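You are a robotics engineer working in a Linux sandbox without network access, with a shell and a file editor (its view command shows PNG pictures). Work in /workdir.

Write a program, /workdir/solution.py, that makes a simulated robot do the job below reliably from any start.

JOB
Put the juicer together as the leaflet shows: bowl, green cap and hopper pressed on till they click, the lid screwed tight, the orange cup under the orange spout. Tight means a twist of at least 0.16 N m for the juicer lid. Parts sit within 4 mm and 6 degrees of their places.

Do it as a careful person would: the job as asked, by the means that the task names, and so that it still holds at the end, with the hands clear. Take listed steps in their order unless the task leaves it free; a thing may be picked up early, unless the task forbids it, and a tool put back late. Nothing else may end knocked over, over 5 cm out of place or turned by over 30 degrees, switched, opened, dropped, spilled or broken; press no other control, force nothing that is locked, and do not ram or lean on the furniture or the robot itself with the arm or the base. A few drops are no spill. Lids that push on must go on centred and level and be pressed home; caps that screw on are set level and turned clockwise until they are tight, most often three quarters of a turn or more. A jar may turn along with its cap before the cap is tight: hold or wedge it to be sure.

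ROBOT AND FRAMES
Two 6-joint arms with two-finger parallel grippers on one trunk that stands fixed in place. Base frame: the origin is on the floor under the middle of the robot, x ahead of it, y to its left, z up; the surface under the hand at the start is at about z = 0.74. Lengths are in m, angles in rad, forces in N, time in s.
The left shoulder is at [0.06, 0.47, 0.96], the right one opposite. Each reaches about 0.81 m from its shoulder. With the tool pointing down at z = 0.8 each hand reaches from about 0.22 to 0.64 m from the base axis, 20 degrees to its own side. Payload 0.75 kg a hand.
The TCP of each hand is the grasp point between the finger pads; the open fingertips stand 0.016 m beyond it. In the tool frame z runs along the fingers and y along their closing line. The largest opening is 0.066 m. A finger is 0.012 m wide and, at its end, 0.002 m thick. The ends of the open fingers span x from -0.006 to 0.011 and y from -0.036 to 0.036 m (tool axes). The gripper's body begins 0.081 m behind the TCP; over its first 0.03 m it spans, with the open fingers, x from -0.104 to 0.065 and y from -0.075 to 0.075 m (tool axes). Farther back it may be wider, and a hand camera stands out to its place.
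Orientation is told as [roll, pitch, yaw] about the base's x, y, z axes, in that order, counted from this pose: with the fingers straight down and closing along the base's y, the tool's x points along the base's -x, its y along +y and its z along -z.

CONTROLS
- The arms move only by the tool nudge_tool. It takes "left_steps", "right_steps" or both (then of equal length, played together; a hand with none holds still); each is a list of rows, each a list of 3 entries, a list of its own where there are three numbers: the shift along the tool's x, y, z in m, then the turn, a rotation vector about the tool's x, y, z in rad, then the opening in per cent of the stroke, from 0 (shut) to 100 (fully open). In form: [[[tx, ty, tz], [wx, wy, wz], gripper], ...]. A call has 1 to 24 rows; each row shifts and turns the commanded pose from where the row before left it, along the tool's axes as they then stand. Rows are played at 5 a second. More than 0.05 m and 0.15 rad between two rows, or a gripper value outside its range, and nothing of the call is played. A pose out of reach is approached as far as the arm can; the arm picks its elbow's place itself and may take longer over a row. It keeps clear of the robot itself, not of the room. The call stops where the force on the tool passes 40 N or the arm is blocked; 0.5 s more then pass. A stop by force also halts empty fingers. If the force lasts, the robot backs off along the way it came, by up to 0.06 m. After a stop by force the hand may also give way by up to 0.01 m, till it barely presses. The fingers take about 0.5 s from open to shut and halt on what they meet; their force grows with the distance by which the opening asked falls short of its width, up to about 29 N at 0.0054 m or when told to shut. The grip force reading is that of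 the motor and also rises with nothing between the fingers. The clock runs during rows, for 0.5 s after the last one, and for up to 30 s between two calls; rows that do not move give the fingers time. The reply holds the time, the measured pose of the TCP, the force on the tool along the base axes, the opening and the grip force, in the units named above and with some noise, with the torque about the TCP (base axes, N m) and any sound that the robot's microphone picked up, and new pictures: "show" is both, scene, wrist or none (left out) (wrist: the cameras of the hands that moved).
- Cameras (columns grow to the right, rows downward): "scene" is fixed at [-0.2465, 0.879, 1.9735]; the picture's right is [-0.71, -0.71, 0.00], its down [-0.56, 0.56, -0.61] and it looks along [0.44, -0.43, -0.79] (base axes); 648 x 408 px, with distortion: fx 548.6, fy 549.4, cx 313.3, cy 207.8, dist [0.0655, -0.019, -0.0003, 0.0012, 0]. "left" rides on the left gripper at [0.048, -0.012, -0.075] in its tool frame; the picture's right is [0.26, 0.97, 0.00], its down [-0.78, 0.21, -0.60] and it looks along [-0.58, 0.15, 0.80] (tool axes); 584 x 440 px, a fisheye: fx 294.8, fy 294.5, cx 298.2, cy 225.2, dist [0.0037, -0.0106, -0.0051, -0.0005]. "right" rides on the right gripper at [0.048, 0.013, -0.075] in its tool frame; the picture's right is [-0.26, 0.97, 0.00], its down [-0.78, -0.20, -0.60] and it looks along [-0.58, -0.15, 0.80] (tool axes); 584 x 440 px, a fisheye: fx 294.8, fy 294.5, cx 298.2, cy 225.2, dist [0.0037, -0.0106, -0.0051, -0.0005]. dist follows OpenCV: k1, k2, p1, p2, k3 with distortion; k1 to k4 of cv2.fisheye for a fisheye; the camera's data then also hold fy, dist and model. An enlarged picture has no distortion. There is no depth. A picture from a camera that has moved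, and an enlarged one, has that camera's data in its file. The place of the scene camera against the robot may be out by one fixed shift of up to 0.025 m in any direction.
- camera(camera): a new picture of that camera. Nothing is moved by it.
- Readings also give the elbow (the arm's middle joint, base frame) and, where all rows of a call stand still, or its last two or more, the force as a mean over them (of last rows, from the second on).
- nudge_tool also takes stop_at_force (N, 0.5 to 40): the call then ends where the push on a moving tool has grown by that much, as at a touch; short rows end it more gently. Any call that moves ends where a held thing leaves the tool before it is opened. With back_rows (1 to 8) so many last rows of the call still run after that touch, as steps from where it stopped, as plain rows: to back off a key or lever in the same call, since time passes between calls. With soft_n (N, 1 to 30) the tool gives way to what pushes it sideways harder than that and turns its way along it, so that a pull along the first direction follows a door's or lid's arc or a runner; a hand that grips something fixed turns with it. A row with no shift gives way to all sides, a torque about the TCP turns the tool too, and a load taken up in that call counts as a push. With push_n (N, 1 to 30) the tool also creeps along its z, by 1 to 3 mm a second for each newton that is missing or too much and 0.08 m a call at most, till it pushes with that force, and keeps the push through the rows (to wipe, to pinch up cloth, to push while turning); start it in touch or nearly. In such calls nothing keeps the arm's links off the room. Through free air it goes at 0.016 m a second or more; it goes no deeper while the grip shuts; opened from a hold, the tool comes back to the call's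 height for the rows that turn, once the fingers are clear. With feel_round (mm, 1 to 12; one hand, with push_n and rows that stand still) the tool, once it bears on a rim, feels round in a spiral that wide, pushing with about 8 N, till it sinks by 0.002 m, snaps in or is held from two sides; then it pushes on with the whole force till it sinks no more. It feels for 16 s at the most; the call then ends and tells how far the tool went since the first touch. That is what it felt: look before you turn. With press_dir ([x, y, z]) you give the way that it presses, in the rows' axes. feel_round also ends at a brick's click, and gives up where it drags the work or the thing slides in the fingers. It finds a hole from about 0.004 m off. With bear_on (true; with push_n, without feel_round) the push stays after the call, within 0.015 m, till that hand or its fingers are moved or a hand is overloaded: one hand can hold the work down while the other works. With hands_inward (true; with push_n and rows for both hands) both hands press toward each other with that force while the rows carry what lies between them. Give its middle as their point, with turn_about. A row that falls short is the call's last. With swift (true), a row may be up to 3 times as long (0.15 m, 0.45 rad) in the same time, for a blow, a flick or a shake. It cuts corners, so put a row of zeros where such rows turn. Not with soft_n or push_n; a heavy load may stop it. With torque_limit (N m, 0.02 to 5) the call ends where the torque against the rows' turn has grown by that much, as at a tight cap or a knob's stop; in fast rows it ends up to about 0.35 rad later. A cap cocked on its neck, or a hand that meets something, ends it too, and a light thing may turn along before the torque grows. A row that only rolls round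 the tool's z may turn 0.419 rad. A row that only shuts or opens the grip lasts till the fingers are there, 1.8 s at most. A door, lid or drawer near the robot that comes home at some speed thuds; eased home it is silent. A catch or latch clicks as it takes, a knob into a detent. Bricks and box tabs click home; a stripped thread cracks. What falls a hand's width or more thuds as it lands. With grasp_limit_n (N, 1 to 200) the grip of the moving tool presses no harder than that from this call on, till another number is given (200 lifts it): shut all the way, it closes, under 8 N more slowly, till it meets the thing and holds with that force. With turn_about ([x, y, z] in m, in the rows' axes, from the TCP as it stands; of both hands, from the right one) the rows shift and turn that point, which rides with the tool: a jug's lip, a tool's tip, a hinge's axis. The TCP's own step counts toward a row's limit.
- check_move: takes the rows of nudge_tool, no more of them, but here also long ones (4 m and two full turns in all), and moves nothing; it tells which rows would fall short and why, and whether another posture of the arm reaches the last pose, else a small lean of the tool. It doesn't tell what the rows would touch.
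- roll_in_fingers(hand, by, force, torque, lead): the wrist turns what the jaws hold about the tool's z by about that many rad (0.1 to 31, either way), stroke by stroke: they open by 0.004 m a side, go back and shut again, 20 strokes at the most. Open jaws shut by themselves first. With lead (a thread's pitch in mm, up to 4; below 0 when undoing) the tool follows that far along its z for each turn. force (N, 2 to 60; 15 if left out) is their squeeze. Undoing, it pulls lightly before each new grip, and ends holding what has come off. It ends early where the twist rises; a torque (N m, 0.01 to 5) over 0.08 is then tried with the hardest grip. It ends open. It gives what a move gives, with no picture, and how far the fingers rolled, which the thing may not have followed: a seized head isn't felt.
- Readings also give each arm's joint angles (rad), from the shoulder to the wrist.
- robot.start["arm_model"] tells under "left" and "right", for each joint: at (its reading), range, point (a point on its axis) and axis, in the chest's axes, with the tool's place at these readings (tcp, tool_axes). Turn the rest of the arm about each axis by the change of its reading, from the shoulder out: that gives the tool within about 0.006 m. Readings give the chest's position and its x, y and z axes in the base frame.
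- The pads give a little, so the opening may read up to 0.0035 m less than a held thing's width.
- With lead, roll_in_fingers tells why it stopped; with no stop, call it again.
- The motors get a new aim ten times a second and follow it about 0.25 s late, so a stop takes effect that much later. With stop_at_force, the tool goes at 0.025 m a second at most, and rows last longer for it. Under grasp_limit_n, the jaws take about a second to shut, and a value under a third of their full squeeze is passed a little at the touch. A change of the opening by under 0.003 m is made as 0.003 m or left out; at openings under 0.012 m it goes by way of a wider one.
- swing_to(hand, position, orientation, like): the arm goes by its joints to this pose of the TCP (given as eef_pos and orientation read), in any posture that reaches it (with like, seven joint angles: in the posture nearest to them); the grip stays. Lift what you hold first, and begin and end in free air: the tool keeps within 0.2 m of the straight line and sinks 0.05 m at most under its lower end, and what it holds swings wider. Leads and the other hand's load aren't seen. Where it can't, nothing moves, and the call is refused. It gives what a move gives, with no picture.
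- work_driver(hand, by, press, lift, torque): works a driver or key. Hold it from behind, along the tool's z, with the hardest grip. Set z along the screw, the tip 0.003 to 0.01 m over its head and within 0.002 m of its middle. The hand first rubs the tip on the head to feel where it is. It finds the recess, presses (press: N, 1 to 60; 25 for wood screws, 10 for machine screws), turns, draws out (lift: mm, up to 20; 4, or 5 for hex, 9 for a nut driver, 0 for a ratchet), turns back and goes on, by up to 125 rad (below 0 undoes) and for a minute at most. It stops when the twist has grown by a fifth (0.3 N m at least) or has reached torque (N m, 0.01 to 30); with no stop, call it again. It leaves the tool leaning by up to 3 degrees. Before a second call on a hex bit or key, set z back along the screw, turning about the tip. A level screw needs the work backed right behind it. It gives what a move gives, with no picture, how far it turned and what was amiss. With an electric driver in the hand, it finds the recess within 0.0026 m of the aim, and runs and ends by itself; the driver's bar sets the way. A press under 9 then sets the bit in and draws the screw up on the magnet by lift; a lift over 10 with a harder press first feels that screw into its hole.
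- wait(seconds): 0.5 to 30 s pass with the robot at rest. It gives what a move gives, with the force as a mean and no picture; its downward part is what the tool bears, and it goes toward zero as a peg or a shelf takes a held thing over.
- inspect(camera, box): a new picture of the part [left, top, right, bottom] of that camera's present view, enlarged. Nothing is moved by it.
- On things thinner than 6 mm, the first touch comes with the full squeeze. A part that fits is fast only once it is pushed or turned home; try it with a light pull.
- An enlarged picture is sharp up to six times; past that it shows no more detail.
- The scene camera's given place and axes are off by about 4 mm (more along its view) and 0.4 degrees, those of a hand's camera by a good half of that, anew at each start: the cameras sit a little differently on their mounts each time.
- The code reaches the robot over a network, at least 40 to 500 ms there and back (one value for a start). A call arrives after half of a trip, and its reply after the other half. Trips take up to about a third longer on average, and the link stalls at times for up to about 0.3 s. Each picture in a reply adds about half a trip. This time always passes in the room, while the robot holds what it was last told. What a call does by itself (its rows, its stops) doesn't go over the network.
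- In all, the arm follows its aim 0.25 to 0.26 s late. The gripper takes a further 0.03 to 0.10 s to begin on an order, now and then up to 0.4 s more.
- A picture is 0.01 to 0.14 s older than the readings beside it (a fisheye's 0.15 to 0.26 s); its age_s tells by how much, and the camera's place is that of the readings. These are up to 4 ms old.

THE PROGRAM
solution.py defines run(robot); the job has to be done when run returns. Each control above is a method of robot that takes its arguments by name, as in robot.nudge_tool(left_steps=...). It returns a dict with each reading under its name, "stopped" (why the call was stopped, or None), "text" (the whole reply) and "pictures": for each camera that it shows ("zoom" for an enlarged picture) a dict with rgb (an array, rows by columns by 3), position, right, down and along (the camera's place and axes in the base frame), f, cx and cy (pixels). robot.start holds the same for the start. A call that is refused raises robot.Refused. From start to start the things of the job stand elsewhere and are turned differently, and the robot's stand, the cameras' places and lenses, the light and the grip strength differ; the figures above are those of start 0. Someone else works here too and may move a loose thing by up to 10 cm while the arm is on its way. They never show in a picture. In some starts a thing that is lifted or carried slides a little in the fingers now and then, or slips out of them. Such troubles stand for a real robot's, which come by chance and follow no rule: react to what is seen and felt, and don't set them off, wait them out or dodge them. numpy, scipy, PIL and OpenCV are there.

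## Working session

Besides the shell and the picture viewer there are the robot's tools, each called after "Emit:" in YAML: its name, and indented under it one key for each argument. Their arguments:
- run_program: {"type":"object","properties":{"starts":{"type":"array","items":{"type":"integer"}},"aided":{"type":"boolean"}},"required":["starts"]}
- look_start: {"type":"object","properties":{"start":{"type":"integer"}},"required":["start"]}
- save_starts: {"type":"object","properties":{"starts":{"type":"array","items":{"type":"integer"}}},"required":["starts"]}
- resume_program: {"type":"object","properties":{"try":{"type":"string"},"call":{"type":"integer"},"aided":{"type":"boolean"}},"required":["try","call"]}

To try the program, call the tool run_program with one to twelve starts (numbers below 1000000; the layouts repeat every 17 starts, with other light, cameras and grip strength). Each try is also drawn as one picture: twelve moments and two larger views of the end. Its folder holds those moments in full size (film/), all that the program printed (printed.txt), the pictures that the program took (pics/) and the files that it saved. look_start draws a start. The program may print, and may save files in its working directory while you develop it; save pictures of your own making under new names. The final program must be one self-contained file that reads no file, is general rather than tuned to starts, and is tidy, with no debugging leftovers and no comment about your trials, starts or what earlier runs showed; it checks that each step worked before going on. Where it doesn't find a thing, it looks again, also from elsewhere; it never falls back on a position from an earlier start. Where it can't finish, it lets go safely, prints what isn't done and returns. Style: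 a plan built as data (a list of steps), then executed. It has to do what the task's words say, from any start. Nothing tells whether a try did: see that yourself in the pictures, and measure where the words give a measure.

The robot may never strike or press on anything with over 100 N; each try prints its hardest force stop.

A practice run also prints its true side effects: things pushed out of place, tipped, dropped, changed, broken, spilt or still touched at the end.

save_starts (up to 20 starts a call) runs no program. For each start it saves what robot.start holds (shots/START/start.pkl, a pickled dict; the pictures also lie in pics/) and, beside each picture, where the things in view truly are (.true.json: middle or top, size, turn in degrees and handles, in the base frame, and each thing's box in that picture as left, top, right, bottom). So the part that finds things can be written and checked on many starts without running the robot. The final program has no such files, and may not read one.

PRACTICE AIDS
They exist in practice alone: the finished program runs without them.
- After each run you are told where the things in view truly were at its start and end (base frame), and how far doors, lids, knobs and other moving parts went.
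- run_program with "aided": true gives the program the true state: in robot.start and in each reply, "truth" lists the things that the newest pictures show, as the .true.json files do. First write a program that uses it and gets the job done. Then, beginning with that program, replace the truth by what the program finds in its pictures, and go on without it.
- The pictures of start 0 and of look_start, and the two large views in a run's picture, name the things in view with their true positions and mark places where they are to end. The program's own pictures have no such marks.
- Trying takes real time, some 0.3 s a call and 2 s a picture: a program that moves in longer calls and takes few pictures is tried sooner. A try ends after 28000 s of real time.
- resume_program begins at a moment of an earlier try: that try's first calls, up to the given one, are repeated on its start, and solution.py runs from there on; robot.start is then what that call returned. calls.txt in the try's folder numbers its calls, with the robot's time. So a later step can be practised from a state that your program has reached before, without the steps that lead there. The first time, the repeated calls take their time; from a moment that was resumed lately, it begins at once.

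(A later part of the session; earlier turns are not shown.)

```bash
cd /workdir/dev; cat find.py kin.py arm.py
```

```text
from vis import *


# ------------------------------------------------------------ finding by colour

# Brightness and two colour contrasts of each paint against the table's wood, and how much they vary.
PAINTS = {
    "wood": ((0.1, 0, 0), (0.25, 0.07, 0.025)),
    "black": ((-0.85, -0.15, -0.03), (0.35, 0.2, 0.045)),
    "brown": ((-0.46, 0.32, 0), (0.3, 0.17, 0.05)),
    "glass": ((-0.04, -0.24, -0.01), (0.2, 0.09, 0.025)),
    "green": ((-0.28, 0.03, 0.48), (0.35, 0.22, 0.16)),
    "grey": ((-0.05, -0.43, -0.05), (0.28, 0.12, 0.025)),
    "mesh": ((-0.4, -0.3, -0.03), (0.27, 0.17, 0.035)),
    "orange": ((-0.4, 1.0, 0.12), (0.35, 0.32, 0.11)),
    "red": ((-0.45, 0.5, -0.35), (0.3, 0.3, 0.11)),
    "white": ((0.48, -0.38, -0.04), (0.25, 0.11, 0.025)),
}
WORK_AREA = np.array([(0.16, -0.52), (0.88, 1.0)])


def table_grid(low, high, step):
    x, y = np.meshgrid(np.arange(low[0], high[0], step), np.arange(low[1], high[1], step))
    return np.c_[x.ravel(), y.ravel(), np.full(x.size, TABLE_Z)]


def paint_maps(view, camera):
    """For each paint, how much each pixel looks like it; the maps have a blank border."""
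    rgb = cv2.GaussianBlur(view.rgb.astype(np.float32), (0, 0), 0.7)
    pixels = view.project(apply(inv(camera), table_grid((0.26, -0.35), (0.66, 0.85), 0.01)))
    table = rgb[tuple(pixels[view.shows(pixels)].astype(int).T[::-1])]
    table = table[table[:, 0] > 1.25 * table[:, 2]]
    wood = np.median(table if len(table) else rgb.reshape(-1, 3), axis=0) + 1
    r, g, b = np.log(rgb / wood + 0.15).transpose(2, 0, 1)
    colour = np.dstack([(r + g + b) / 3, r - b, g - (r + b) / 2])
    like = {paint: (1 + (((colour - mean) / spread) ** 2).sum(2) / 5) ** -4.0 for paint, (mean, spread) in PAINTS.items()}
    maps = {paint: m / (m + like["wood"] + 0.03) for paint, m in like.items()}
    detail = np.abs(colour[..., 0] - cv2.GaussianBlur(colour[..., 0], (0, 0), 2))
    maps["print"] = (np.minimum(cv2.GaussianBlur(detail, (0, 0), 4) / 0.08, 1)
                     * np.minimum(cv2.GaussianBlur(maps["white"] + maps["grey"], (0, 0), 4) / 0.3, 1))
    return {paint: np.pad(m, 1).astype(np.float32) for paint, m in maps.items()}


def erase(view, camera, maps, things):
    """Blanks the maps where these things are seen, so that nothing else is sought there."""
    for solids, pose in placed(things, inv(camera)):
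        for solid in solids:
            points = apply(pose, solid.edges(inv(pose)[:3, 3], 0.008)[0])
            pixels = view.project(points[points[:, 2] > 0.02]).clip(-9999, 9999).astype(np.int32) + 1
            for m in maps.values() if len(pixels) else []:
                cv2.fillConvexPoly(m, cv2.convexHull(pixels), 0)


def colour_template(things, eye, count=26):
    """Points spread over the things as seen from the eye, by paint, and points just outside their outline."""
    points = np.vstack([apply(pose, skin(solids, 0.02)) for solids, pose in things])
    middle = (points.max(0) + points.min(0)) / 2
    across = np.linalg.svd((middle - eye)[None])[2][1:]
    reach = np.abs((points - middle) @ across.T).max(0) * 1.3 + 0.006
    rays = middle + np.stack(np.meshgrid(*np.linspace(-reach, reach, count).T), -1).reshape(-1, 2) @ across - eye
    depths = np.array([solid.hit(apply(inv(pose), eye), rays @ pose[:3, :3]) for solids, pose in things for solid in solids])
    inside = np.isfinite(depths.min(0))
    paints = np.array([solid.paint for solids, _ in things for solid in solids])[depths.argmin(0)]
    points = eye + rays * np.where(inside, depths.min(0), 1)[:, None]
    rim = cv2.dilate(inside.reshape(count, count).astype(np.uint8), np.ones((5, 5), np.uint8)).ravel() > inside
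    return {paint: points[inside & (paints == paint)] for paint in sorted(set(paints[inside]) - {"steel"})}, points[rim]


def colour_scores(view, camera, maps, things, shifts):
    """How well the colours suit the things after each of some short shifts along the table."""
    def pixels(points):
        return view.project(apply(inv(camera), points))

    def share(paint, points):
        at = (pixels(points[::1 + len(points) // 60]) + offsets[:, None] + 1.5).astype(int)
        return maps[paint][at[..., 1].clip(0, view.size[1] + 1), at[..., 0].clip(0, view.size[0] + 1)].mean(1)
    inside, rim = colour_template(things, camera[:3, 3])
    offsets = pixels(rim.mean(0) + shifts) - pixels(rim.mean(0))
    weights = {paint: np.sqrt(len(points)) for paint, points in inside.items()}
    total = sum(weights[paint] * share(paint, points) * (1 - share(paint, rim)) for paint, points in inside.items())
    return total / sum(weights.values())


def likely_places(view, camera, maps, things, stances):
    """Poses on the table, in any of the stances, at which the things suit the colours: the best first, with scores."""
    step = np.clip(max(solid.radius for solid in things[0][0]) / 12, 0.004, 0.012)
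    cell, found = 0.22 * (camera[2, 3] - TABLE_Z), []
    for corner in table_grid(*WORK_AREA, cell):
        places = table_grid(corner[:2], np.minimum(corner[:2] + cell, WORK_AREA[1]), step)
        places = places[view.shows(view.project(apply(inv(camera), places)))]
        for stance in stances if len(places) else []:
            middle = places.mean(0)
            scores = colour_scores(view, camera, maps, placed(things, frame(middle) @ stance), places - middle)
            found += [(scores[k], frame(places[k]) @ stance) for k in np.argsort(-scores)[:40:3]]
    return sorted(found, key=lambda item: -item[0])
from find import *


# ---------------------------------------------------------------- kinematics

DOWN = frame(w=(0, np.pi, 0))


def read_pose(reply, hand):
    T = frame(reply[hand + "_eef_pos"])
    T[:3, :3] = Rotation.from_euler("xyz", reply[hand + "_orientation"]).as_matrix()
    return T @ DOWN


class Linkage:
    """Waist, shoulder, elbow and a three-axis wrist; angles are counted alike on both arms."""

    def __init__(self, start, hand):
        model = start["arm_model"][hand]
        point, at = np.array(model["point"]), model["at"]
        self.shoulder = start["chest position"] + point[1]
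        self.upper = np.linalg.norm(point[3] - point[1])
        self.fore = np.linalg.norm(point[5] - point[3])
        self.hand = np.linalg.norm(model["tcp"] - point[5])
        self.crank = np.arccos((point[3, 2] - point[1, 2]) / self.upper) - at[1]
        self.limits = np.delete(model["range"], 2, 0)

    def links(self, q):
        """The poses of the upper arm, the forearm and the tool, each with its z along its length."""
        upper = frame(self.shoulder, (0, 0, q[0])) @ frame(w=(0, q[1] + self.crank, 0))
        fore = upper @ frame((0, 0, self.upper), (0, q[2] - self.crank, 0))
        wrist = fore @ frame((0, 0, self.fore), (0, 0, q[3])) @ frame(w=(0, q[4], 0))
        return upper, fore, wrist @ frame((0, 0, self.hand), (0, 0, q[5]))

    def pose(self, q):
        return self.links(q)[2]

    def angles(self, T):
        """The joint angles for a tool pose; the arm is stretched toward one that is out of reach."""
        x, y, z = T[:3, 3] - self.hand * T[:3, 2] - self.shoulder
        span = np.clip(np.sqrt(x * x + y * y + z * z), 0.05, self.upper + self.fore - 1e-4)
        line = np.arctan2(np.hypot(x, y), z)
        up, fore = (np.arccos((a * a + span * span - b * b) / (2 * a * span))
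                    for a, b in ((self.upper, self.fore), (self.fore, self.upper)))
        waist, shoulder = np.arctan2(y, x), line - up - self.crank
        R = (turn(waist) @ frame(w=(0, line + fore, 0)))[:3, :3].T @ T[:3, :3]
        return np.array([waist, shoulder, line + fore - shoulder, np.arctan2(R[1, 2], R[0, 2]),
                         np.arccos(np.clip(R[2, 2], -1, 1)), np.arctan2(R[2, 1], -R[2, 0])])

    def strain(self, q):
        """Near zero in an easy posture, infinite in one too close to the end of the arm's reach."""
        room = np.r_[np.minimum(q - self.limits[:, 0], self.limits[:, 1] - q).min() - 0.08,
                     q[2] - self.crank - 0.38, q[4] - 0.3]
        if room.min() <= 0:
            return np.inf
        return (np.maximum(1 - room / 0.35, 0) ** 2).sum() + 0.03 * q[5] ** 2 + 0.1 * q[3] ** 2
from kin import *


# ----------------------------------------------------------------------- arms

STROKE = 0.066
GOOD = 0.34
FINGERS = {side: finger(side) for side in (-1, 1)}
FINGER_SKINS = {side: np.vstack([skin(solids, 0.009), solids[0].corners]) for side, solids in FINGERS.items()}
HAND = [box("black", (-20, 20), (-77, 77), (-101, -75)), box("black", (-105, -20), (-25, 25), (-140, -92)),
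        box("black", (20, 70), (-32, 32), (-100, -72))]
HAND_SKIN = np.vstack([np.vstack([solid.surface(0.016), solid.corners]) for solid in HAND])
WRIST = [Lathe("black", [(0, -240), (55, -240), (55, -100), (0, -100)])]
LIMB = [Lathe("black", [(0, -45), (60, -45), (60, 350), (0, 350)])]

# How far each joint's command has to lead before the joint follows (rad), and the arm's stiffness (N/m).
FRICTION = np.array([0.002, 0.015, 0.007, 0.0022, 0.0035, 0.0026])
STIFFNESS = 2200


class Trouble(Exception):
    """A step did not go as it should."""


class Link:
    """The robot's calls; it keeps count of the catches that were heard to take and to let go."""

    def __init__(self, robot):
        self.robot, self.start = robot, robot.start
        self.snaps = self.pops = 0

    def call(self, control, **arguments):
        try:
            reply = getattr(self.robot, control)(**arguments)
        except self.robot.Refused as refusal:
            raise Trouble("%s was refused: %s" % (control, refusal))
        heard = str(reply.get("heard"))
        self.snaps += heard.count("snap")
        self.pops += heard.count("pop")
        return reply


def hand_skin(opening):
    return np.vstack([HAND_SKIN] + [points + (0, side * opening / 2, 0) for side, points in FINGER_SKINS.items()])


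def between(a, b, step, swing):
    """Poses along the straight way from a (left out) to b."""
    w = rotvec(inv(a) @ b)
    n = max(1, int(np.ceil(max(np.linalg.norm(b[:3, 3] - a[:3, 3]) / step, np.linalg.norm(w) / swing))))
    return [frame((b[:3, 3] - a[:3, 3]) * s) @ a @ frame(w=w * s) for s in np.arange(1, n + 1) / n]


def raised(T, height):
    return frame(UP * height) @ T


def backed(T, distance):
    return T @ frame((0, 0, -distance))


def enlarge(link, camera, points, least):
    """An enlarged picture of the points, which are given in the camera's frame."""
    lens = link.start["pictures"][camera]
    size = np.array(lens["rgb"].shape[1::-1])
    angle = np.arctan2(np.hypot(points[:, 0], points[:, 1]), points[:, 2])
    if lens["model"] == "fisheye":
        radius, low, high = angle, size / 2 - 215, size / 2 + 215
    else:
        slope = np.tan(np.minimum(angle, 0.9))
        radius, low, high = slope * (1 + lens["dist"][0] * slope ** 2), np.zeros(2), size
    pixels = unit(points[:, :2]) * radius[:, None] * lens["f"] + (lens["cx"], lens["cy"])
    middle, half = (pixels.max(0) + pixels.min(0)) / 2, np.maximum(np.ptp(pixels, axis=0), least) / 2
    corners = np.r_[np.clip(middle - half, low, high - least), np.clip(middle + half, low + least, high)]
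    return View(link.call("inspect", camera=camera, box=corners.astype(int).tolist())["pictures"]["zoom"])


class Scene:
    """The fixed camera."""

    def __init__(self, link, arms):
        self.link, self.arms = link, arms
        self.camera = camera_pose(link.start["pictures"]["scene"])
        self.slack = 0.015

    @property
    def unsure(self):
        return doubt(self.camera, (0.001, 0.001, self.slack), 0.002)

    def correct(self, camera):
        self.camera, self.slack = camera, 0.003

    def look(self, points):
        return enlarge(self.link, "scene", apply(inv(self.camera), points), 70)

    def blockers(self):
        """The arms and their loads, in the camera's frame."""
        return placed([thing for arm in self.arms for thing in arm.solids(arm.angles)], inv(self.camera))


class Arm:
    """One arm: where its tool truly is, what its camera sees, and moves that allow for its soft joints."""

    def __init__(self, link, hand):
        self.link, self.hand, self.reply = link, hand, link.start
        self.linkage = Linkage(link.start, hand)
        self.mount = inv(read_pose(link.start, hand)) @ camera_pose(link.start["pictures"][hand])
        self.calibrated = False
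        self.opening = STROKE
        self.lead, self.heading = np.zeros(6), np.zeros(6)
        self.shift, self.skew, self.fixed_at = np.zeros(3), np.eye(3), None
        self.load, self.hold = None, None

    # Where the tool is.

    @property
    def angles(self):
        mirror = -1 if self.hand == "left" else 1
        read = np.delete(self.reply[self.hand + "_joint angles"], 2) * [mirror, 1, 1, mirror, 1, mirror]
        exact = self.linkage.angles(read_pose(self.reply, self.hand))
        return exact if np.abs(exact - read).max() < 0.02 else read

    @property
    def pose(self):
        return self.true(read_pose(self.reply, self.hand))

    @property
    def camera(self):
        return self.pose @ self.mount

    @property
    def width(self):
        return self.reply[self.hand + "_gripper_width"]

    @property
    def unsure(self):
        """The doubt about the tool's pose, which grows with the way since a picture last fixed it."""
        way = 3 if self.fixed_at is None else min(np.linalg.norm(self.angles - self.fixed_at), 1.3)
        return doubt(backed(self.pose, 0.03), min(0.0015 + 0.003 * way, 0.007), 0.006 + 0.018 * way)

    def waist(self, read):
        x, y, _ = backed(read, self.linkage.hand)[:3, 3] - self.linkage.shoulder
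        return turn(np.arctan2(y, x))[:3, :3]

    def true(self, read):
        """The tool's pose for a pose that is read; the error of the readings swings round with the waist."""
        R = self.waist(read)
        T = frame(R @ self.shift) @ read
        T[:3, :3] = R @ self.skew @ R.T @ T[:3, :3]
        return T

    def solve(self, T):
        """The joint readings at which the tool truly has the pose T."""
        read = T
        for _ in range(3):
            R = self.waist(read)
            read = frame(-R @ self.shift) @ T
            read[:3, :3] = R @ self.skew.T @ R.T @ T[:3, :3]
        return self.linkage.angles(read)

    def correct(self, camera):
        """Learns the error of the readings from the true pose of the hand's camera."""
        T, read = camera @ inv(self.mount), read_pose(self.reply, self.hand)
        R = self.waist(read)
        self.shift, self.skew = R.T @ (T[:3, 3] - read[:3, 3]), R.T @ T[:3, :3] @ read[:3, :3].T @ R
        self.fixed_at = self.angles

    # What its camera sees.

    def look(self, points):
        return enlarge(self.link, self.hand, apply(inv(self.camera), points), 100)

    def fingers(self):
        return [(solids, frame((0, side * self.width / 2, 0))) for side, solids in FINGERS.items()]

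    def cargo(self):
        """The fingers and their load, in the tool's frame."""
        return self.fingers() + ([(SHAPES[self.load], self.hold)] if self.load else [])

    def blockers(self):
        return placed(self.cargo(), inv(self.mount))

    def share_seen(self, tool, points):
        """How many of the points the camera would see past the fingers and their load, were the tool there."""
        points = apply(inv(tool @ self.mount), points)
        return np.mean((unit(points)[:, 2] > 0.72) * clearness(np.zeros(3), points, self.blockers()))

    def calibrate(self):
        """Finds the camera's true place on the hand from where it sees the empty fingertips."""
        tips = [(solids[:1], pose) for solids, pose in self.fingers()]
        view = self.look(apply(self.pose, [(x, side * (self.width / 2 + 0.014), z) for side in (-1, 1)
                                           for x, z in ((0.016, 0.02), (-0.012, -0.008))]))
        found = fit(view, tips, inv(self.mount), doubt(np.eye(4), 0.0025, 0.002))
        if found.score > 0.4:
            self.mount, self.calibrated = inv(found.pose), True

    def check_hold(self, shift=0.002, tilt=0.05):
        """Finds how the load lies in the fingers; tells whether it was seen there."""
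        eye, skin_points = inv(self.mount), apply(self.hold, SKINS[self.load])
        spread = 0.004 + 2 * shift
        view = self.look(apply(self.pose, np.vstack([skin_points + (x, x, 0) for x in (-spread, spread)])))
        cov = doubt(eye @ frame((0, 0, 0.01)), shift, tilt)
        found = fit(view, [(SHAPES[self.load], np.eye(4))], eye @ self.hold, cov, placed(self.fingers(), eye))
        if found.score >= GOOD:
            self.hold = self.mount @ found.pose
        return found.score >= GOOD

    # How it moves.

    def body(self, opening):
        """Points on the hand and on its load, in the tool's frame."""
        return np.vstack([hand_skin(opening)] + ([apply(self.hold, SKINS[self.load])] if self.load else []))

    def solids(self, q):
        """The whole arm at the joint readings q, as things."""
        upper, fore, tool = self.linkage.links(q)
        return [(LIMB, upper), (LIMB, fore), (WRIST + HAND, tool)] + placed(self.cargo(), self.true(tool))

    def clearance(self, q, things, body):
        """The least distance from the arm at q, with the points body on its tool, to the things."""
        _, fore, tool = self.linkage.links(q)
        spine = np.vstack([np.linspace(fore[:3, 3], fore[:3, 3] + self.linkage.fore * fore[:3, 2], 7),
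                           apply(tool, (0, 0, -0.15))])
        return min(gap(apply(self.true(tool), body), things), gap(spine, things, 0.09) - 0.05)

    def row(self, step=np.eye(4)):
        return [step[:3, 3].tolist(), rotvec(step).tolist(), round(100 * self.opening / STROKE, 1)]

    def nudge(self, rows, **options):
        """Plays the rows; tells why they were stopped, if they were."""
        self.reply = self.link.call("nudge_tool", **{self.hand + "_steps": rows}, **options)
        return self.reply["stopped"]

    def run(self, rows, **options):
        """Plays any number of rows that have to be played to their end."""
        for chunk in np.array_split(np.arange(len(rows)), -(-len(rows) // 24)):
            if self.nudge([rows[k] for k in chunk], **options):
                self.lead, self.heading = np.zeros(6), np.zeros(6)
                raise Trouble("the %s arm was %s" % (self.hand, self.reply["stopped"].split(";")[0]))

    def play(self, path, step, **options):
        """Runs through a list of joint readings, each command leading by the joint's friction."""
        start = at = self.angles
        aim, heading = start + self.lead, self.heading
        last, rows = self.linkage.pose(aim), []
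        for q in path:
            moves = np.abs(q - at) > 0.0009
            heading = np.where(moves, np.sign(q - at), heading)
            aim, at = np.where(moves, q + heading * FRICTION, aim), np.where(moves, q, at)
            for T in between(last, self.linkage.pose(aim), step, 0.145):
                rows.append(self.row(inv(last) @ T))
                last = T
        rows.append(self.row())
        self.run(rows, **options)
        now = self.angles
        went = (np.abs(now - start) > 0.002) & (np.abs(aim - now) > 0.3 * FRICTION) | (np.abs(at - start) > 0.1)
        self.lead = np.where(went, heading * FRICTION, np.clip(aim - now, -2 * FRICTION, 2 * FRICTION))
        self.heading = heading

    def straight(self, a, b, step):
        return [self.solve(T) for T in between(a, b, step, 0.1)]

    def line(self, T, step=0.02, **options):
        self.play(self.straight(self.pose, T, step), 1.5 * step, **options)

    def settle(self, T, within=0.0007):
        """Moves the tool to T and corrects what friction leaves over."""
        for _ in range(4):
            self.line(T)
            if np.linalg.norm((self.pose[:3, 3] - T[:3, 3]) * (1, 1, 0.3)) < within:
                break

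    def descend(self, T):
        """Comes down to T in short steps, in which the joints keep their heading and so steer truly."""
        start = self.angles
        for _ in range(int((self.pose[2, 3] - T[2, 3]) / 0.004) + 3):
            height = self.pose[2, 3] - T[2, 3]
            if height < 0.0015:
                break
            self.run([self.row(inv(self.pose) @ between(self.pose, raised(T, max(height - 0.004, 0)), 0.02, 0.1)[0])])
        self.heading = np.sign(self.angles - start)
        self.lead = self.heading * FRICTION

    def sweep(self, a, b):
        """Joint readings at even steps along the straight joint move from a (left out) to b."""
        poses = [self.linkage.pose(q) for q in np.linspace(a, b, 7)]
        steps = [inv(P) @ Q for P, Q in zip(poses, poses[1:])]
        n = int(6 * max(max(np.linalg.norm(S[:3, 3]) / 0.04, np.linalg.norm(rotvec(S)) / 0.13) for S in steps)) + 1
        return list(np.linspace(a, b, n + 1)[1:])

    def above(self, q, height):
        """Joint readings on the way up from q until the tool is at that height, drawn in as far as reach demands."""
        T, path = self.linkage.pose(q), [q]
        inward = -0.01 * np.array([np.cos(q[0]), np.sin(q[0]), 0])
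        while T[2, 3] < height - 0.003:
            T = raised(T, min(height - T[2, 3], 0.035))
            for _ in range(8):
                higher = self.linkage.angles(T)
                if self.linkage.strain(np.r_[higher[:5], 0]) < np.inf and np.abs(higher - path[-1]).max() < 1:
                    break
                T = frame(inward) @ T
            else:
                break
            path.append(higher)
        return path

    def travel(self, goal, things, floor):
        """Goes to the joint readings goal: up, across with hand and load over the height floor, and down."""
        here, body = self.angles, self.body(max(self.opening, self.width))
        ends = [self.linkage.pose(q) for q in (here, goal)]
        wanted = 0.8 * min(self.clearance(q, things, body) for q in (here, goal)) - 0.001
        hang = max(T[2, 3] - apply(T, body)[:, 2].min() for T in ends)
        heights = [0] * int(np.linalg.norm(ends[0][:2, 3] - ends[1][:2, 3]) < 0.05)
        ways = []
        for height in heights + list(floor + hang + np.arange(0, 0.3, 0.04)):
            up, down = self.above(here, height), self.above(goal, height)
            path = up[1:] + self.sweep(up[-1], down[-1]) + down[-2::-1]
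            ways.append((min(self.clearance(q, things, body) for q in path), path))
            if ways[-1][0] >= wanted:
                break
        room, path = max(ways, key=lambda way: way[0])
        if room < min(wanted, 0.006):
            raise Trouble("there is no free way for the %s arm" % self.hand)
        self.play(path, 0.049)

    def push(self, force, rows, **options):
        """Creeps straight down until the tool presses with that force."""
        stopped = self.nudge([self.row()] * rows, push_n=force, press_dir=(-self.pose[2, :3]).tolist(), **options)
        self.take_up_strain()
        return stopped

    def take_up_strain(self):
        """Notes that the command lies beyond the tool by as much as the tool presses down."""
        depth = max(self.reply[self.hand + "_wrist_force"][2] - 3, 0) / STIFFNESS
        self.lead = self.heading * FRICTION + self.solve(raised(self.pose, -depth)) - self.solve(self.pose)

    def grip(self, opening, **options):
        self.opening = opening
        self.nudge([self.row()] * 2, **options)
```

```bash
cd /workdir/dev; cat bench.py plan.py
```

```text
from arm import *


# ---------------------------------------------------------------------- bench

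PLATFORM_X = 0.2
ROOM = [([box("wood", (0, 1200), (-1200, 1500), (700, 740)),
          box("black", (-300, PLATFORM_X / MM), (-620, 620), (740, 835)),
          Lathe("black", [(0, 835), (65, 835), (65, 2000), (0, 2000)], (-255, 0))]
         + [Lathe("black", [(0, 835), (95, 835), (95, 900), (55, 900), (55, 1000), (0, 1000)], (60, y))
            for y in (-470, 470)], np.eye(4))]
TURNS = np.radians(np.arange(0, 360, 15))

# Ways to fold an arm away: its swing toward the other arm (rad), and the TCP's reach and height.
PARKS = [(2.15, 0.33, 0.97), (1.55, 0.24, 1.1), (-1.55, 0.24, 1.1)]

# Places over which a hand looks for what the scene camera doesn't show.
LOOKOUTS = [("left", 0.42, 0.3), ("right", 0.42, -0.1), ("left", 0.42, 0.65), ("right", 0.42, -0.35), ("left", 0.36, 0.05)]


def table_doubt(name, pose, shift, yaw):
    """The doubt about a thing that can only have slid and turned on the table."""
    upright = name in ROUND and abs(pose[2, 2]) > 0.99
    return doubt(frame(pose[:3, 3]), (shift, shift, 0), (0, 0, 0 if upright else yaw))


def explain(eye, pose, found, *doubts):
    """Where a fit puts a thing, its share of the surprise told from the eye's under the first doubt that allows for it."""
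    surprise = difference(eye.camera @ found.pose, pose)
    for own in doubts:
        pull = np.linalg.solve(own + eye.unsure, surprise)
        if pull @ surprise < 25:
            break
    return moved(pose, own @ pull)


class Bench:
    """Where everything is, as far as the cameras have told."""

    def __init__(self, robot):
        self.link = Link(robot)
        self.left, self.right = self.arms = Arm(self.link, "left"), Arm(self.link, "right")
        self.scene = Scene(self.link, self.arms)
        self.poses = {}
        self.fitted = {"base": np.eye(4)}
        self.missing = list(SHAPES)
        self.area = None

    # What stands where.

    def group(self, name):
        """A part, or the base with all that is fitted to it, in its own frame."""
        return [(SHAPES[part], seat) for part, seat in (self.fitted if name == "base" else {name: np.eye(4)}).items()]

    def points(self, name, pose):
        parts = self.fitted if name == "base" else {name: np.eye(4)}
        return np.vstack([apply(pose @ seat, SKINS[part]) for part, seat in parts.items()])

    def things(self, *but):
        return [thing for name, pose in self.poses.items() if name not in but for thing in placed(self.group(name), pose)]

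    def obstacles(self, *but):
        return self.things(*but) + ROOM

    def top(self):
        """The height of the juicer so far."""
        return self.points("base", np.eye(4))[:, 2].max()

    def lose(self, name):
        if name not in self.missing:
            self.missing.append(name)
        return Trouble("the %s is not where it was" % name)

    # Moving about.

    def other(self, arm):
        return self.right if arm is self.left else self.left

    def travel(self, arm, goal):
        other = self.other(arm)
        arm.travel(goal, self.obstacles() + other.solids(other.angles), TABLE_Z + self.top() + 0.02)

    def hover(self, arm, x, y, height):
        """Brings the hand, pointing down, as nearly over that place as it reaches."""
        way = np.array([x, y]) - arm.linkage.shoulder[:2]
        tool = frame((*(arm.linkage.shoulder[:2] + unit(way) * min(np.linalg.norm(way), 0.5)), 0.9),
                     (0, 0, np.arctan2(way[1], way[0]))) @ DOWN
        self.travel(arm, arm.above(arm.solve(tool), height)[-1])

    def park(self, arm, other_side=False):
        """Folds an arm away, with its load upright, where it hides least from the scene camera, or else on the other side."""
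        table, shoulder = table_grid((0.22, -0.42), (0.68, 0.8), 0.03), arm.linkage.shoulder
        stance = turn(-arm.angles[0]) @ frame(-arm.pose[:3, 3]) @ arm.pose if arm.load else DOWN
        parks = []
        for swing, reach, height in [(1.0, 0.38, 1.1), (-1.0, 0.38, 1.1)] if arm.load else PARKS:
            q = arm.linkage.angles(frame((*shoulder[:2], height), (0, 0, -swing * np.sign(shoulder[1])))
                                   @ frame((reach, 0, 0)) @ stance)
            parks.append((1 - clearness(self.scene.camera[:3, 3], table, arm.solids(q)).mean() + 0.03 * (swing < 0), q))
        parks.sort(key=lambda item: item[0])
        goal = parks[-1 if other_side and parks[0][0] > 0 else 0][1]
        if np.abs(goal - arm.angles).max() > 0.15:
            self.travel(arm, goal)

    # Looking.

    def match(self, eye, name, pose, own, view=None):
        """Fits a thing, expected at pose with the doubt own, to a picture from the eye."""
        back = inv(eye.camera)
        if view is None:
            points = self.points(name, pose)[::5]
            spread = 0.008 + 2 * np.sqrt(carried(own + eye.unsure, inv(pose))[:2, :2].trace() / 2)
            view = eye.look(np.vstack([points + (x, y, 0) for x in (-spread, spread) for y in (-spread, spread)]))
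        blockers = eye.blockers() + placed(self.things(name, *self.missing), back)
        return fit(view, self.group(name), back @ pose, carried(eye.unsure + own, back), blockers), view

    def sight(self, arm, name, shift=0.001, yaw=0.01):
        """Finds a thing with the hand's camera, and from it the hand's true pose; gives the picture."""
        pose = self.poses[name]
        own = table_doubt(name, pose, shift, yaw)
        found, view = self.match(arm, name, pose, own)
        if found.score < GOOD:
            raise self.lose(name)
        self.poses[name] = explain(arm, pose, found, own * (0.0005 / shift) ** 2, own)
        arm.correct(self.poses[name] @ inv(found.pose))
        return view

    def sees_juicer(self, arm, tool):
        return arm.share_seen(tool, self.points("base", self.poses["base"])[::7]) > 0.2

    def vantage(self, arm, tool):
        """The joint readings for the tool's pose, moved aside as far as it takes to see the juicer past the load."""
        body, things = arm.body(arm.width), self.obstacles()
        for shift in [frame()] + [turn(a) @ frame((r, 0, 0)) @ turn(-a) for r in (0.04, 0.08, 0.12) for a in TURNS[::2]]:
            q = arm.solve(shift @ tool)
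            if self.sees_juicer(arm, shift @ tool) and arm.linkage.strain(q) < np.inf and arm.clearance(q, things, body) > 0.01:
                return q
        return arm.solve(tool)

    def review(self, place, *but):
        """Checks with the scene camera that nothing near a place has been moved meanwhile."""
        near = {name: self.points(name, pose) for name, pose in self.poses.items() if name not in but}
        near = {name: points for name, points in near.items() if np.linalg.norm((points - place)[:, :2], axis=1).min() < 0.18}
        view = self.scene.look(np.vstack([place, *near.values()]))
        for name, points in near.items():
            pose, hiders = self.poses[name], placed(self.scene.blockers(), self.scene.camera) + self.things(name)
            if name != "leaflet" and clearness(self.scene.camera[:3, 3], points[::3], hiders).mean() > 0.6:
                found, _ = self.match(self.scene, name, pose, table_doubt(name, pose, 0.003, 0.02), view)
                if found.score < GOOD:
                    raise self.lose(name)

    def stances(self, name):
        """The ways in which a thing may stand on the table."""
        if name == "base" and self.area is not None:
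            return [turn(yaw_of(self.poses[name]) + a) for a in TURNS[:7] - TURNS[3]]
        return [np.eye(4)] if name in ROUND else [turn(a) for a in (TURNS[15:22] if name == "leaflet" else TURNS)]

    def seek(self, eye, view, maps, name):
        """Tries the places that suit a thing's colours by its shape in a close view; gives the best fit, or None."""
        known, tried, best, merit = self.things(*self.missing), [], None, 0
        for colour, pose in likely_places(view, eye.camera, maps, self.group(name), self.stances(name)):
            if colour < max(0.22, merit / 0.7) or len(tried) == 6:
                break
            fresh = all(np.linalg.norm((pose - other)[:3, 3]) > 0.025 or np.linalg.norm(rotvec(inv(other) @ pose)) > 0.5
                        for other in tried)
            if fresh and gap(self.points(name, pose)[::3], known) > -0.004:
                tried.append(pose)
                own = table_doubt(name, pose, 0.007, 0.13)
                found, _ = self.match(eye, name, pose, own)
                if found.score > 0.4 and colour * found.score > merit:
                    best, merit = (explain(eye, pose, found, own), found.pose), colour * found.score
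        return best

    def scan(self, eye):
        """Looks over the table for what is missing."""
        view = eye.look(np.vstack([table_grid(*WORK_AREA, 0.1) + UP * z for z in (0, 0.15)]))
        maps = paint_maps(view, eye.camera)
        arms = [thing for arm in self.arms
                for thing in (placed(arm.cargo(), arm.pose) if arm is eye else arm.solids(arm.angles))]
        erase(view, eye.camera, maps, arms + [(ROOM[0][0][1:], np.eye(4))] + self.things(*self.missing))
        for name in [name for name in SHAPES if name in self.missing]:
            found = self.seek(eye, view, maps, name)
            if found:
                self.poses[name], seen = found
                self.missing.remove(name)
                if eye is not self.scene or (name == "base" and self.area is None):
                    eye.correct(self.poses[name] @ inv(seen))
                erase(view, eye.camera, maps, placed(self.group(name), self.poses[name]))

    def survey(self):
        """Finds all that is missing: with the scene camera, past the arms either way, then with the hands' cameras."""
        for other_side in (False, True):
            if self.missing:
                self.park(self.left, other_side)
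                self.park(self.right, other_side)
                self.scan(self.scene)
        for hand, x, y in LOOKOUTS:
            arm = getattr(self, hand)
            if set(self.missing) - {"leaflet"}:
                self.park(self.other(arm))
                self.hover(arm, x, y, 1.08)
                self.scan(arm)
        self.missing = [name for name in self.missing if name != "leaflet"]
        if self.missing:
            raise Trouble("not found: " + ", ".join(self.missing))

    def anchor(self):
        """Ties the scene camera to the left hand's view of the base, and settles which end of the base is which."""
        arm, before = self.left, self.poses["base"]
        arm.opening = 0.05
        self.hover(arm, *before[:2, 3], 1.02)
        arm.calibrate()
        own = table_doubt("base", before, 0.02, 0.04)
        rough, view = self.match(arm, "base", before, own)
        fits = {a: fit(view, self.group("base"), rough.pose @ turn(a), doubt(rough.pose, 0.004, 0.03), arm.blockers())
                for a in (0, np.pi)}
        a = max(fits, key=lambda a: fits[a].score)
        if fits[a].score < GOOD:
            raise self.lose("base")
        before = before @ turn(a)
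        after = explain(arm, before, fits[a], own)
        arm.correct(after @ inv(fits[a].pose))
        self.poses["base"] = before
        self.review(before[:3, 3])
        error = frame(after[:3, 3] - before[:3, 3])
        self.scene.camera = error @ self.scene.camera
        self.poses = {name: error @ pose for name, pose in self.poses.items()}
        self.area = ConvexHull([pose[:2, 3] for name, pose in self.poses.items() if name != "leaflet"]).equations
from bench import *


# --------------------------------------------------------------------- grasps

Grip = namedtuple("Grip", "offset height lean width opening force")
Move = namedtuple("Move", "cost arm grasp target")
TILTS = np.radians([0, 12, -12, 24, -24, 36, -36])
STEEP_TILTS = np.radians([0, 12, -12, 24, -24, 36, -36, 48, -48])
TIP = np.array([0.0037, 0, 0.0155])
PAD = np.array([0.002, 0, 0.011])
DETOUR = 1.5

# Where the TCP goes on each part (mm from its axis and over its foot), how its wall leans there (rad),
# how thick it is, how far the fingers open for it (mm), and how hard they may squeeze (N).
GRIPS = {
    "juice cup": Grip(0, 71, 0, 57, 66, 200),
    "pulp cup": Grip(0, 71, 0, 57, 66, 200),
    "bowl": Grip(56.5, 52, 0, 3, 22, 200),
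    "cap": Grip(0, 21, 0, 22, 40, 9),
    "wiper": Grip(47.2, 75.5, 0, 5.8, 22, 200),
    "strainer": Grip(45, 90, 0, 8.5, 24, 200),
    "auger": Grip(0, 91, 0, 20, 36, 200),
    "lid": Grip(0, 86, 0, 46, 66, 200),
    "hopper": Grip(42.9, 33, 0.709, 2.3, 16, 200),
    "pusher": Grip(0, 84, 0, 25, 42, 200),
}

# Where the fingertips may press a part home (x, y, z on it) and their opening (mm).
PRESSES = {
    "bowl": [(0, 0, 6, 30), (-69, 0, 32.2, 0), (0, 69, 43.2, 0), (69, 0, 26.5, 0)],
    "cap": [(0, 0, 22, 8)],
    "hopper": [(0, 0, 15, 42)],
}


def grasp_of(grip, side, tilt):
    """A tool pose in the part's frame; the pads' middle stays at the same place for every tilt."""
    T = frame(np.array([0, side * grip.offset, grip.height]) * MM, (-side * grip.lean, 0, 0)) @ DOWN
    return T @ frame(PAD * UP, (0, tilt, 0)) @ frame(-PAD)


def withdrawn(tool, height):
    """The tool, drawn back along its fingers until their tips are at that height."""
    return backed(tool, (height - apply(tool, (0, 0, 0.016))[2]) / max(-tool[2, 2], 0.5))


def pick_poses(name, source, grasp):
    """The grasp, the near and far places to look from, and the lift."""
    top, tool = apply(source, SKINS[name])[:, 2].max(), source @ grasp
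    near = withdrawn(tool, top + 0.014)
    return [tool, near, raised(near, max(0.03, TABLE_Z + 0.1 - top)), raised(tool, 0.04)]


def place_poses(tool, entry):
    """The seat, the place to look from, and the retreat."""
    return [tool, raised(tool, entry + 0.03), withdrawn(tool, apply(tool, (0, 0, 0.016))[2] + 0.04)]


def best_way(arm, ways, things, opening, touched):
    """The cheapest of the ways (lists of tool poses) that the arm can go freely: its cost and its number."""
    body, strains = hand_skin(opening), []
    for way in ways:
        strain = arm.linkage.strain(arm.solve(way[0])) if way[0][2, 2] < -0.4 else np.inf
        strains.append(max(arm.linkage.strain(arm.solve(T)) for T in way) if strain < np.inf else strain)
    best = (np.inf, 0)
    for k in np.argsort(strains):
        if strains[k] >= best[0]:
            break
        room = min(arm.clearance(arm.solve(T), things, body) for T in ways[k])
        if room > 0.002 and gap(apply(ways[k][0], body), touched) > 0.001:
            best = min(best, (strains[k] + 2 * max(1 - room / 0.018, 0) ** 2, k))
    return best


def plan_place(bench, arm, name, grasp, target, entry, keyed):
    """The best way to put a part, held in that grasp, at the pose target, turned at will unless it is keyed."""
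    targets = [target @ turn(a) for a in (TURNS[:1] if keyed else TURNS)]
    ways = [place_poses(T @ grasp, entry) for T in targets]
    cost, k = best_way(arm, ways, bench.obstacles(name), GRIPS[name].opening * MM, [])
    return Move(cost, arm, grasp, targets[k])


def plan_move(bench, arm, name, source, target, entry, keyed=False, upright=False):
    """The best way for one arm to take a part to the pose target, from the pose source or else from its own hold."""
    if source is None:
        move = plan_place(bench, arm, name, inv(arm.hold), target, entry, keyed)
        return move._replace(cost=np.inf) if upright and arm.hold[2, 2] > -0.99 else move
    grip, things, best = GRIPS[name], bench.obstacles(name), Move(np.inf, arm, None, None)
    for tilt in TILTS[:1] if upright else TILTS:
        for side in (1, -1) if grip.offset else (1,):
            for turns in TURNS[:, None] if keyed else [TURNS]:
                cost = 5 * tilt ** 2
                if cost < best.cost:
                    grasps = [turn(a) @ grasp_of(grip, side, tilt) for a in turns]
                    take, k = best_way(arm, [pick_poses(name, source, grasp) for grasp in grasps], things,
                                       grip.opening * MM, [(SHAPES[name], source)])
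                    if cost + take < best.cost:
                        move = plan_place(bench, arm, name, grasps[k], target, entry, keyed)
                        best = min(best, move._replace(cost=cost + take + move.cost), key=lambda move: move.cost)
    return best


def free_spots(bench, name, arm):
    """A few empty places on the table, among the parts, that the arm and the left arm reach with ease."""
    grid = table_grid((0.26, -0.2), (0.62, 0.8), 0.02)
    grid = grid[(grid[:, :2] @ bench.area[:, :2].T + bench.area[:, 2]).max(1) < 0]
    others = np.vstack([bench.points(other, pose) for other, pose in bench.poses.items() if other != name])
    room = np.minimum(cKDTree(others[:, :2]).query(grid[:, :2])[0], grid[:, 0] - PLATFORM_X)
    room -= np.linalg.norm(SKINS[name][:, :2], axis=1).max()
    reach = np.array([np.linalg.norm(grid[:, :2] - a.linkage.shoulder[:2], axis=1) for a in (arm, bench.left)])
    cost = 3 * np.maximum(1 - room / 0.07, 0) ** 2 + (np.maximum(np.abs(reach - 0.41) - 0.09, 0) ** 2).sum(0) / 0.06 ** 2
    spots = []
    for k in np.argsort(cost):
        if len(spots) < 4 and room[k] > 0.02 and all(np.linalg.norm(grid[k] - spot) > 0.05 for spot in spots):
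            spots.append(grid[k])
    return [frame(spot) for spot in spots]


def plan_route(bench, step, holder):
    """The next move for a step's part, and whether it ends at the seat rather than at a better place on the table."""
    name, seat = step.part, bench.poses["base"] @ step.seat
    options = dict(keyed=name not in ROUND, upright=step.fastening == "screw")
    source = None if holder else bench.poses[name]
    least, best, direct = np.inf, None, True
    if holder is not bench.right:
        best = plan_move(bench, bench.left, name, source, seat, step.entry, **options)
        least = best.cost
    for arm in [holder] if holder else [bench.right, bench.left]:
        for spot in free_spots(bench, name, arm) if least > DETOUR else []:
            first = plan_move(bench, arm, name, source, spot, 0.02)
            if first.cost + DETOUR < least:
                second = plan_move(bench, bench.left, name, first.target, seat, step.entry, **options)
                if first.cost + second.cost + DETOUR < least:
                    least, best, direct = first.cost + second.cost + DETOUR, first, False
    if least == np.inf:
        if not holder:
            bench.lose(name)
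        raise Trouble("no arm can bring the %s to its place" % name)
    return best, direct


def press_poses(tool, top):
    """Just over the touch, a little farther off, and clear of a part whose top is at that height."""
    near = raised(tool, 0.008)
    return [near, backed(near, 0.008), withdrawn(near, max(top + 0.015, tool[2, 3] + 0.015))]


def plan_press(bench, name):
    """Where the fingertips best press on a fitted part: their opening, and the tool's pose on the base."""
    base, pose = bench.poses["base"], bench.poses["base"] @ bench.fitted[name]
    others = placed([(SHAPES[part], seat) for part, seat in bench.fitted.items() if part != name], base)
    top = apply(pose, SKINS[name])[:, 2].max()
    best = (np.inf, None, None)
    for x, y, z, opening in np.multiply(PRESSES[name], MM):
        for tilt in STEEP_TILTS:
            cost = 5 * tilt ** 2 + 100 * np.hypot(x, y)
            if cost < best[0]:
                touch = DOWN @ frame(w=(0, tilt, 0)) @ frame(-TIP + (0.004 * np.sign(tilt), 0, 0))
                tools = [pose @ frame((x, y, z), (0, 0, a)) @ touch for a in TURNS]
                more, k = best_way(bench.left, [press_poses(tool, top) for tool in tools],
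                                   others + bench.obstacles("base"), opening, [(SHAPES[name], pose)])
                best = min(best, (cost + more, opening, inv(base) @ tools[k]), key=lambda item: item[0])
    if best[0] == np.inf:
        raise Trouble("the %s can't be pressed" % name)
    return best[1:]
```

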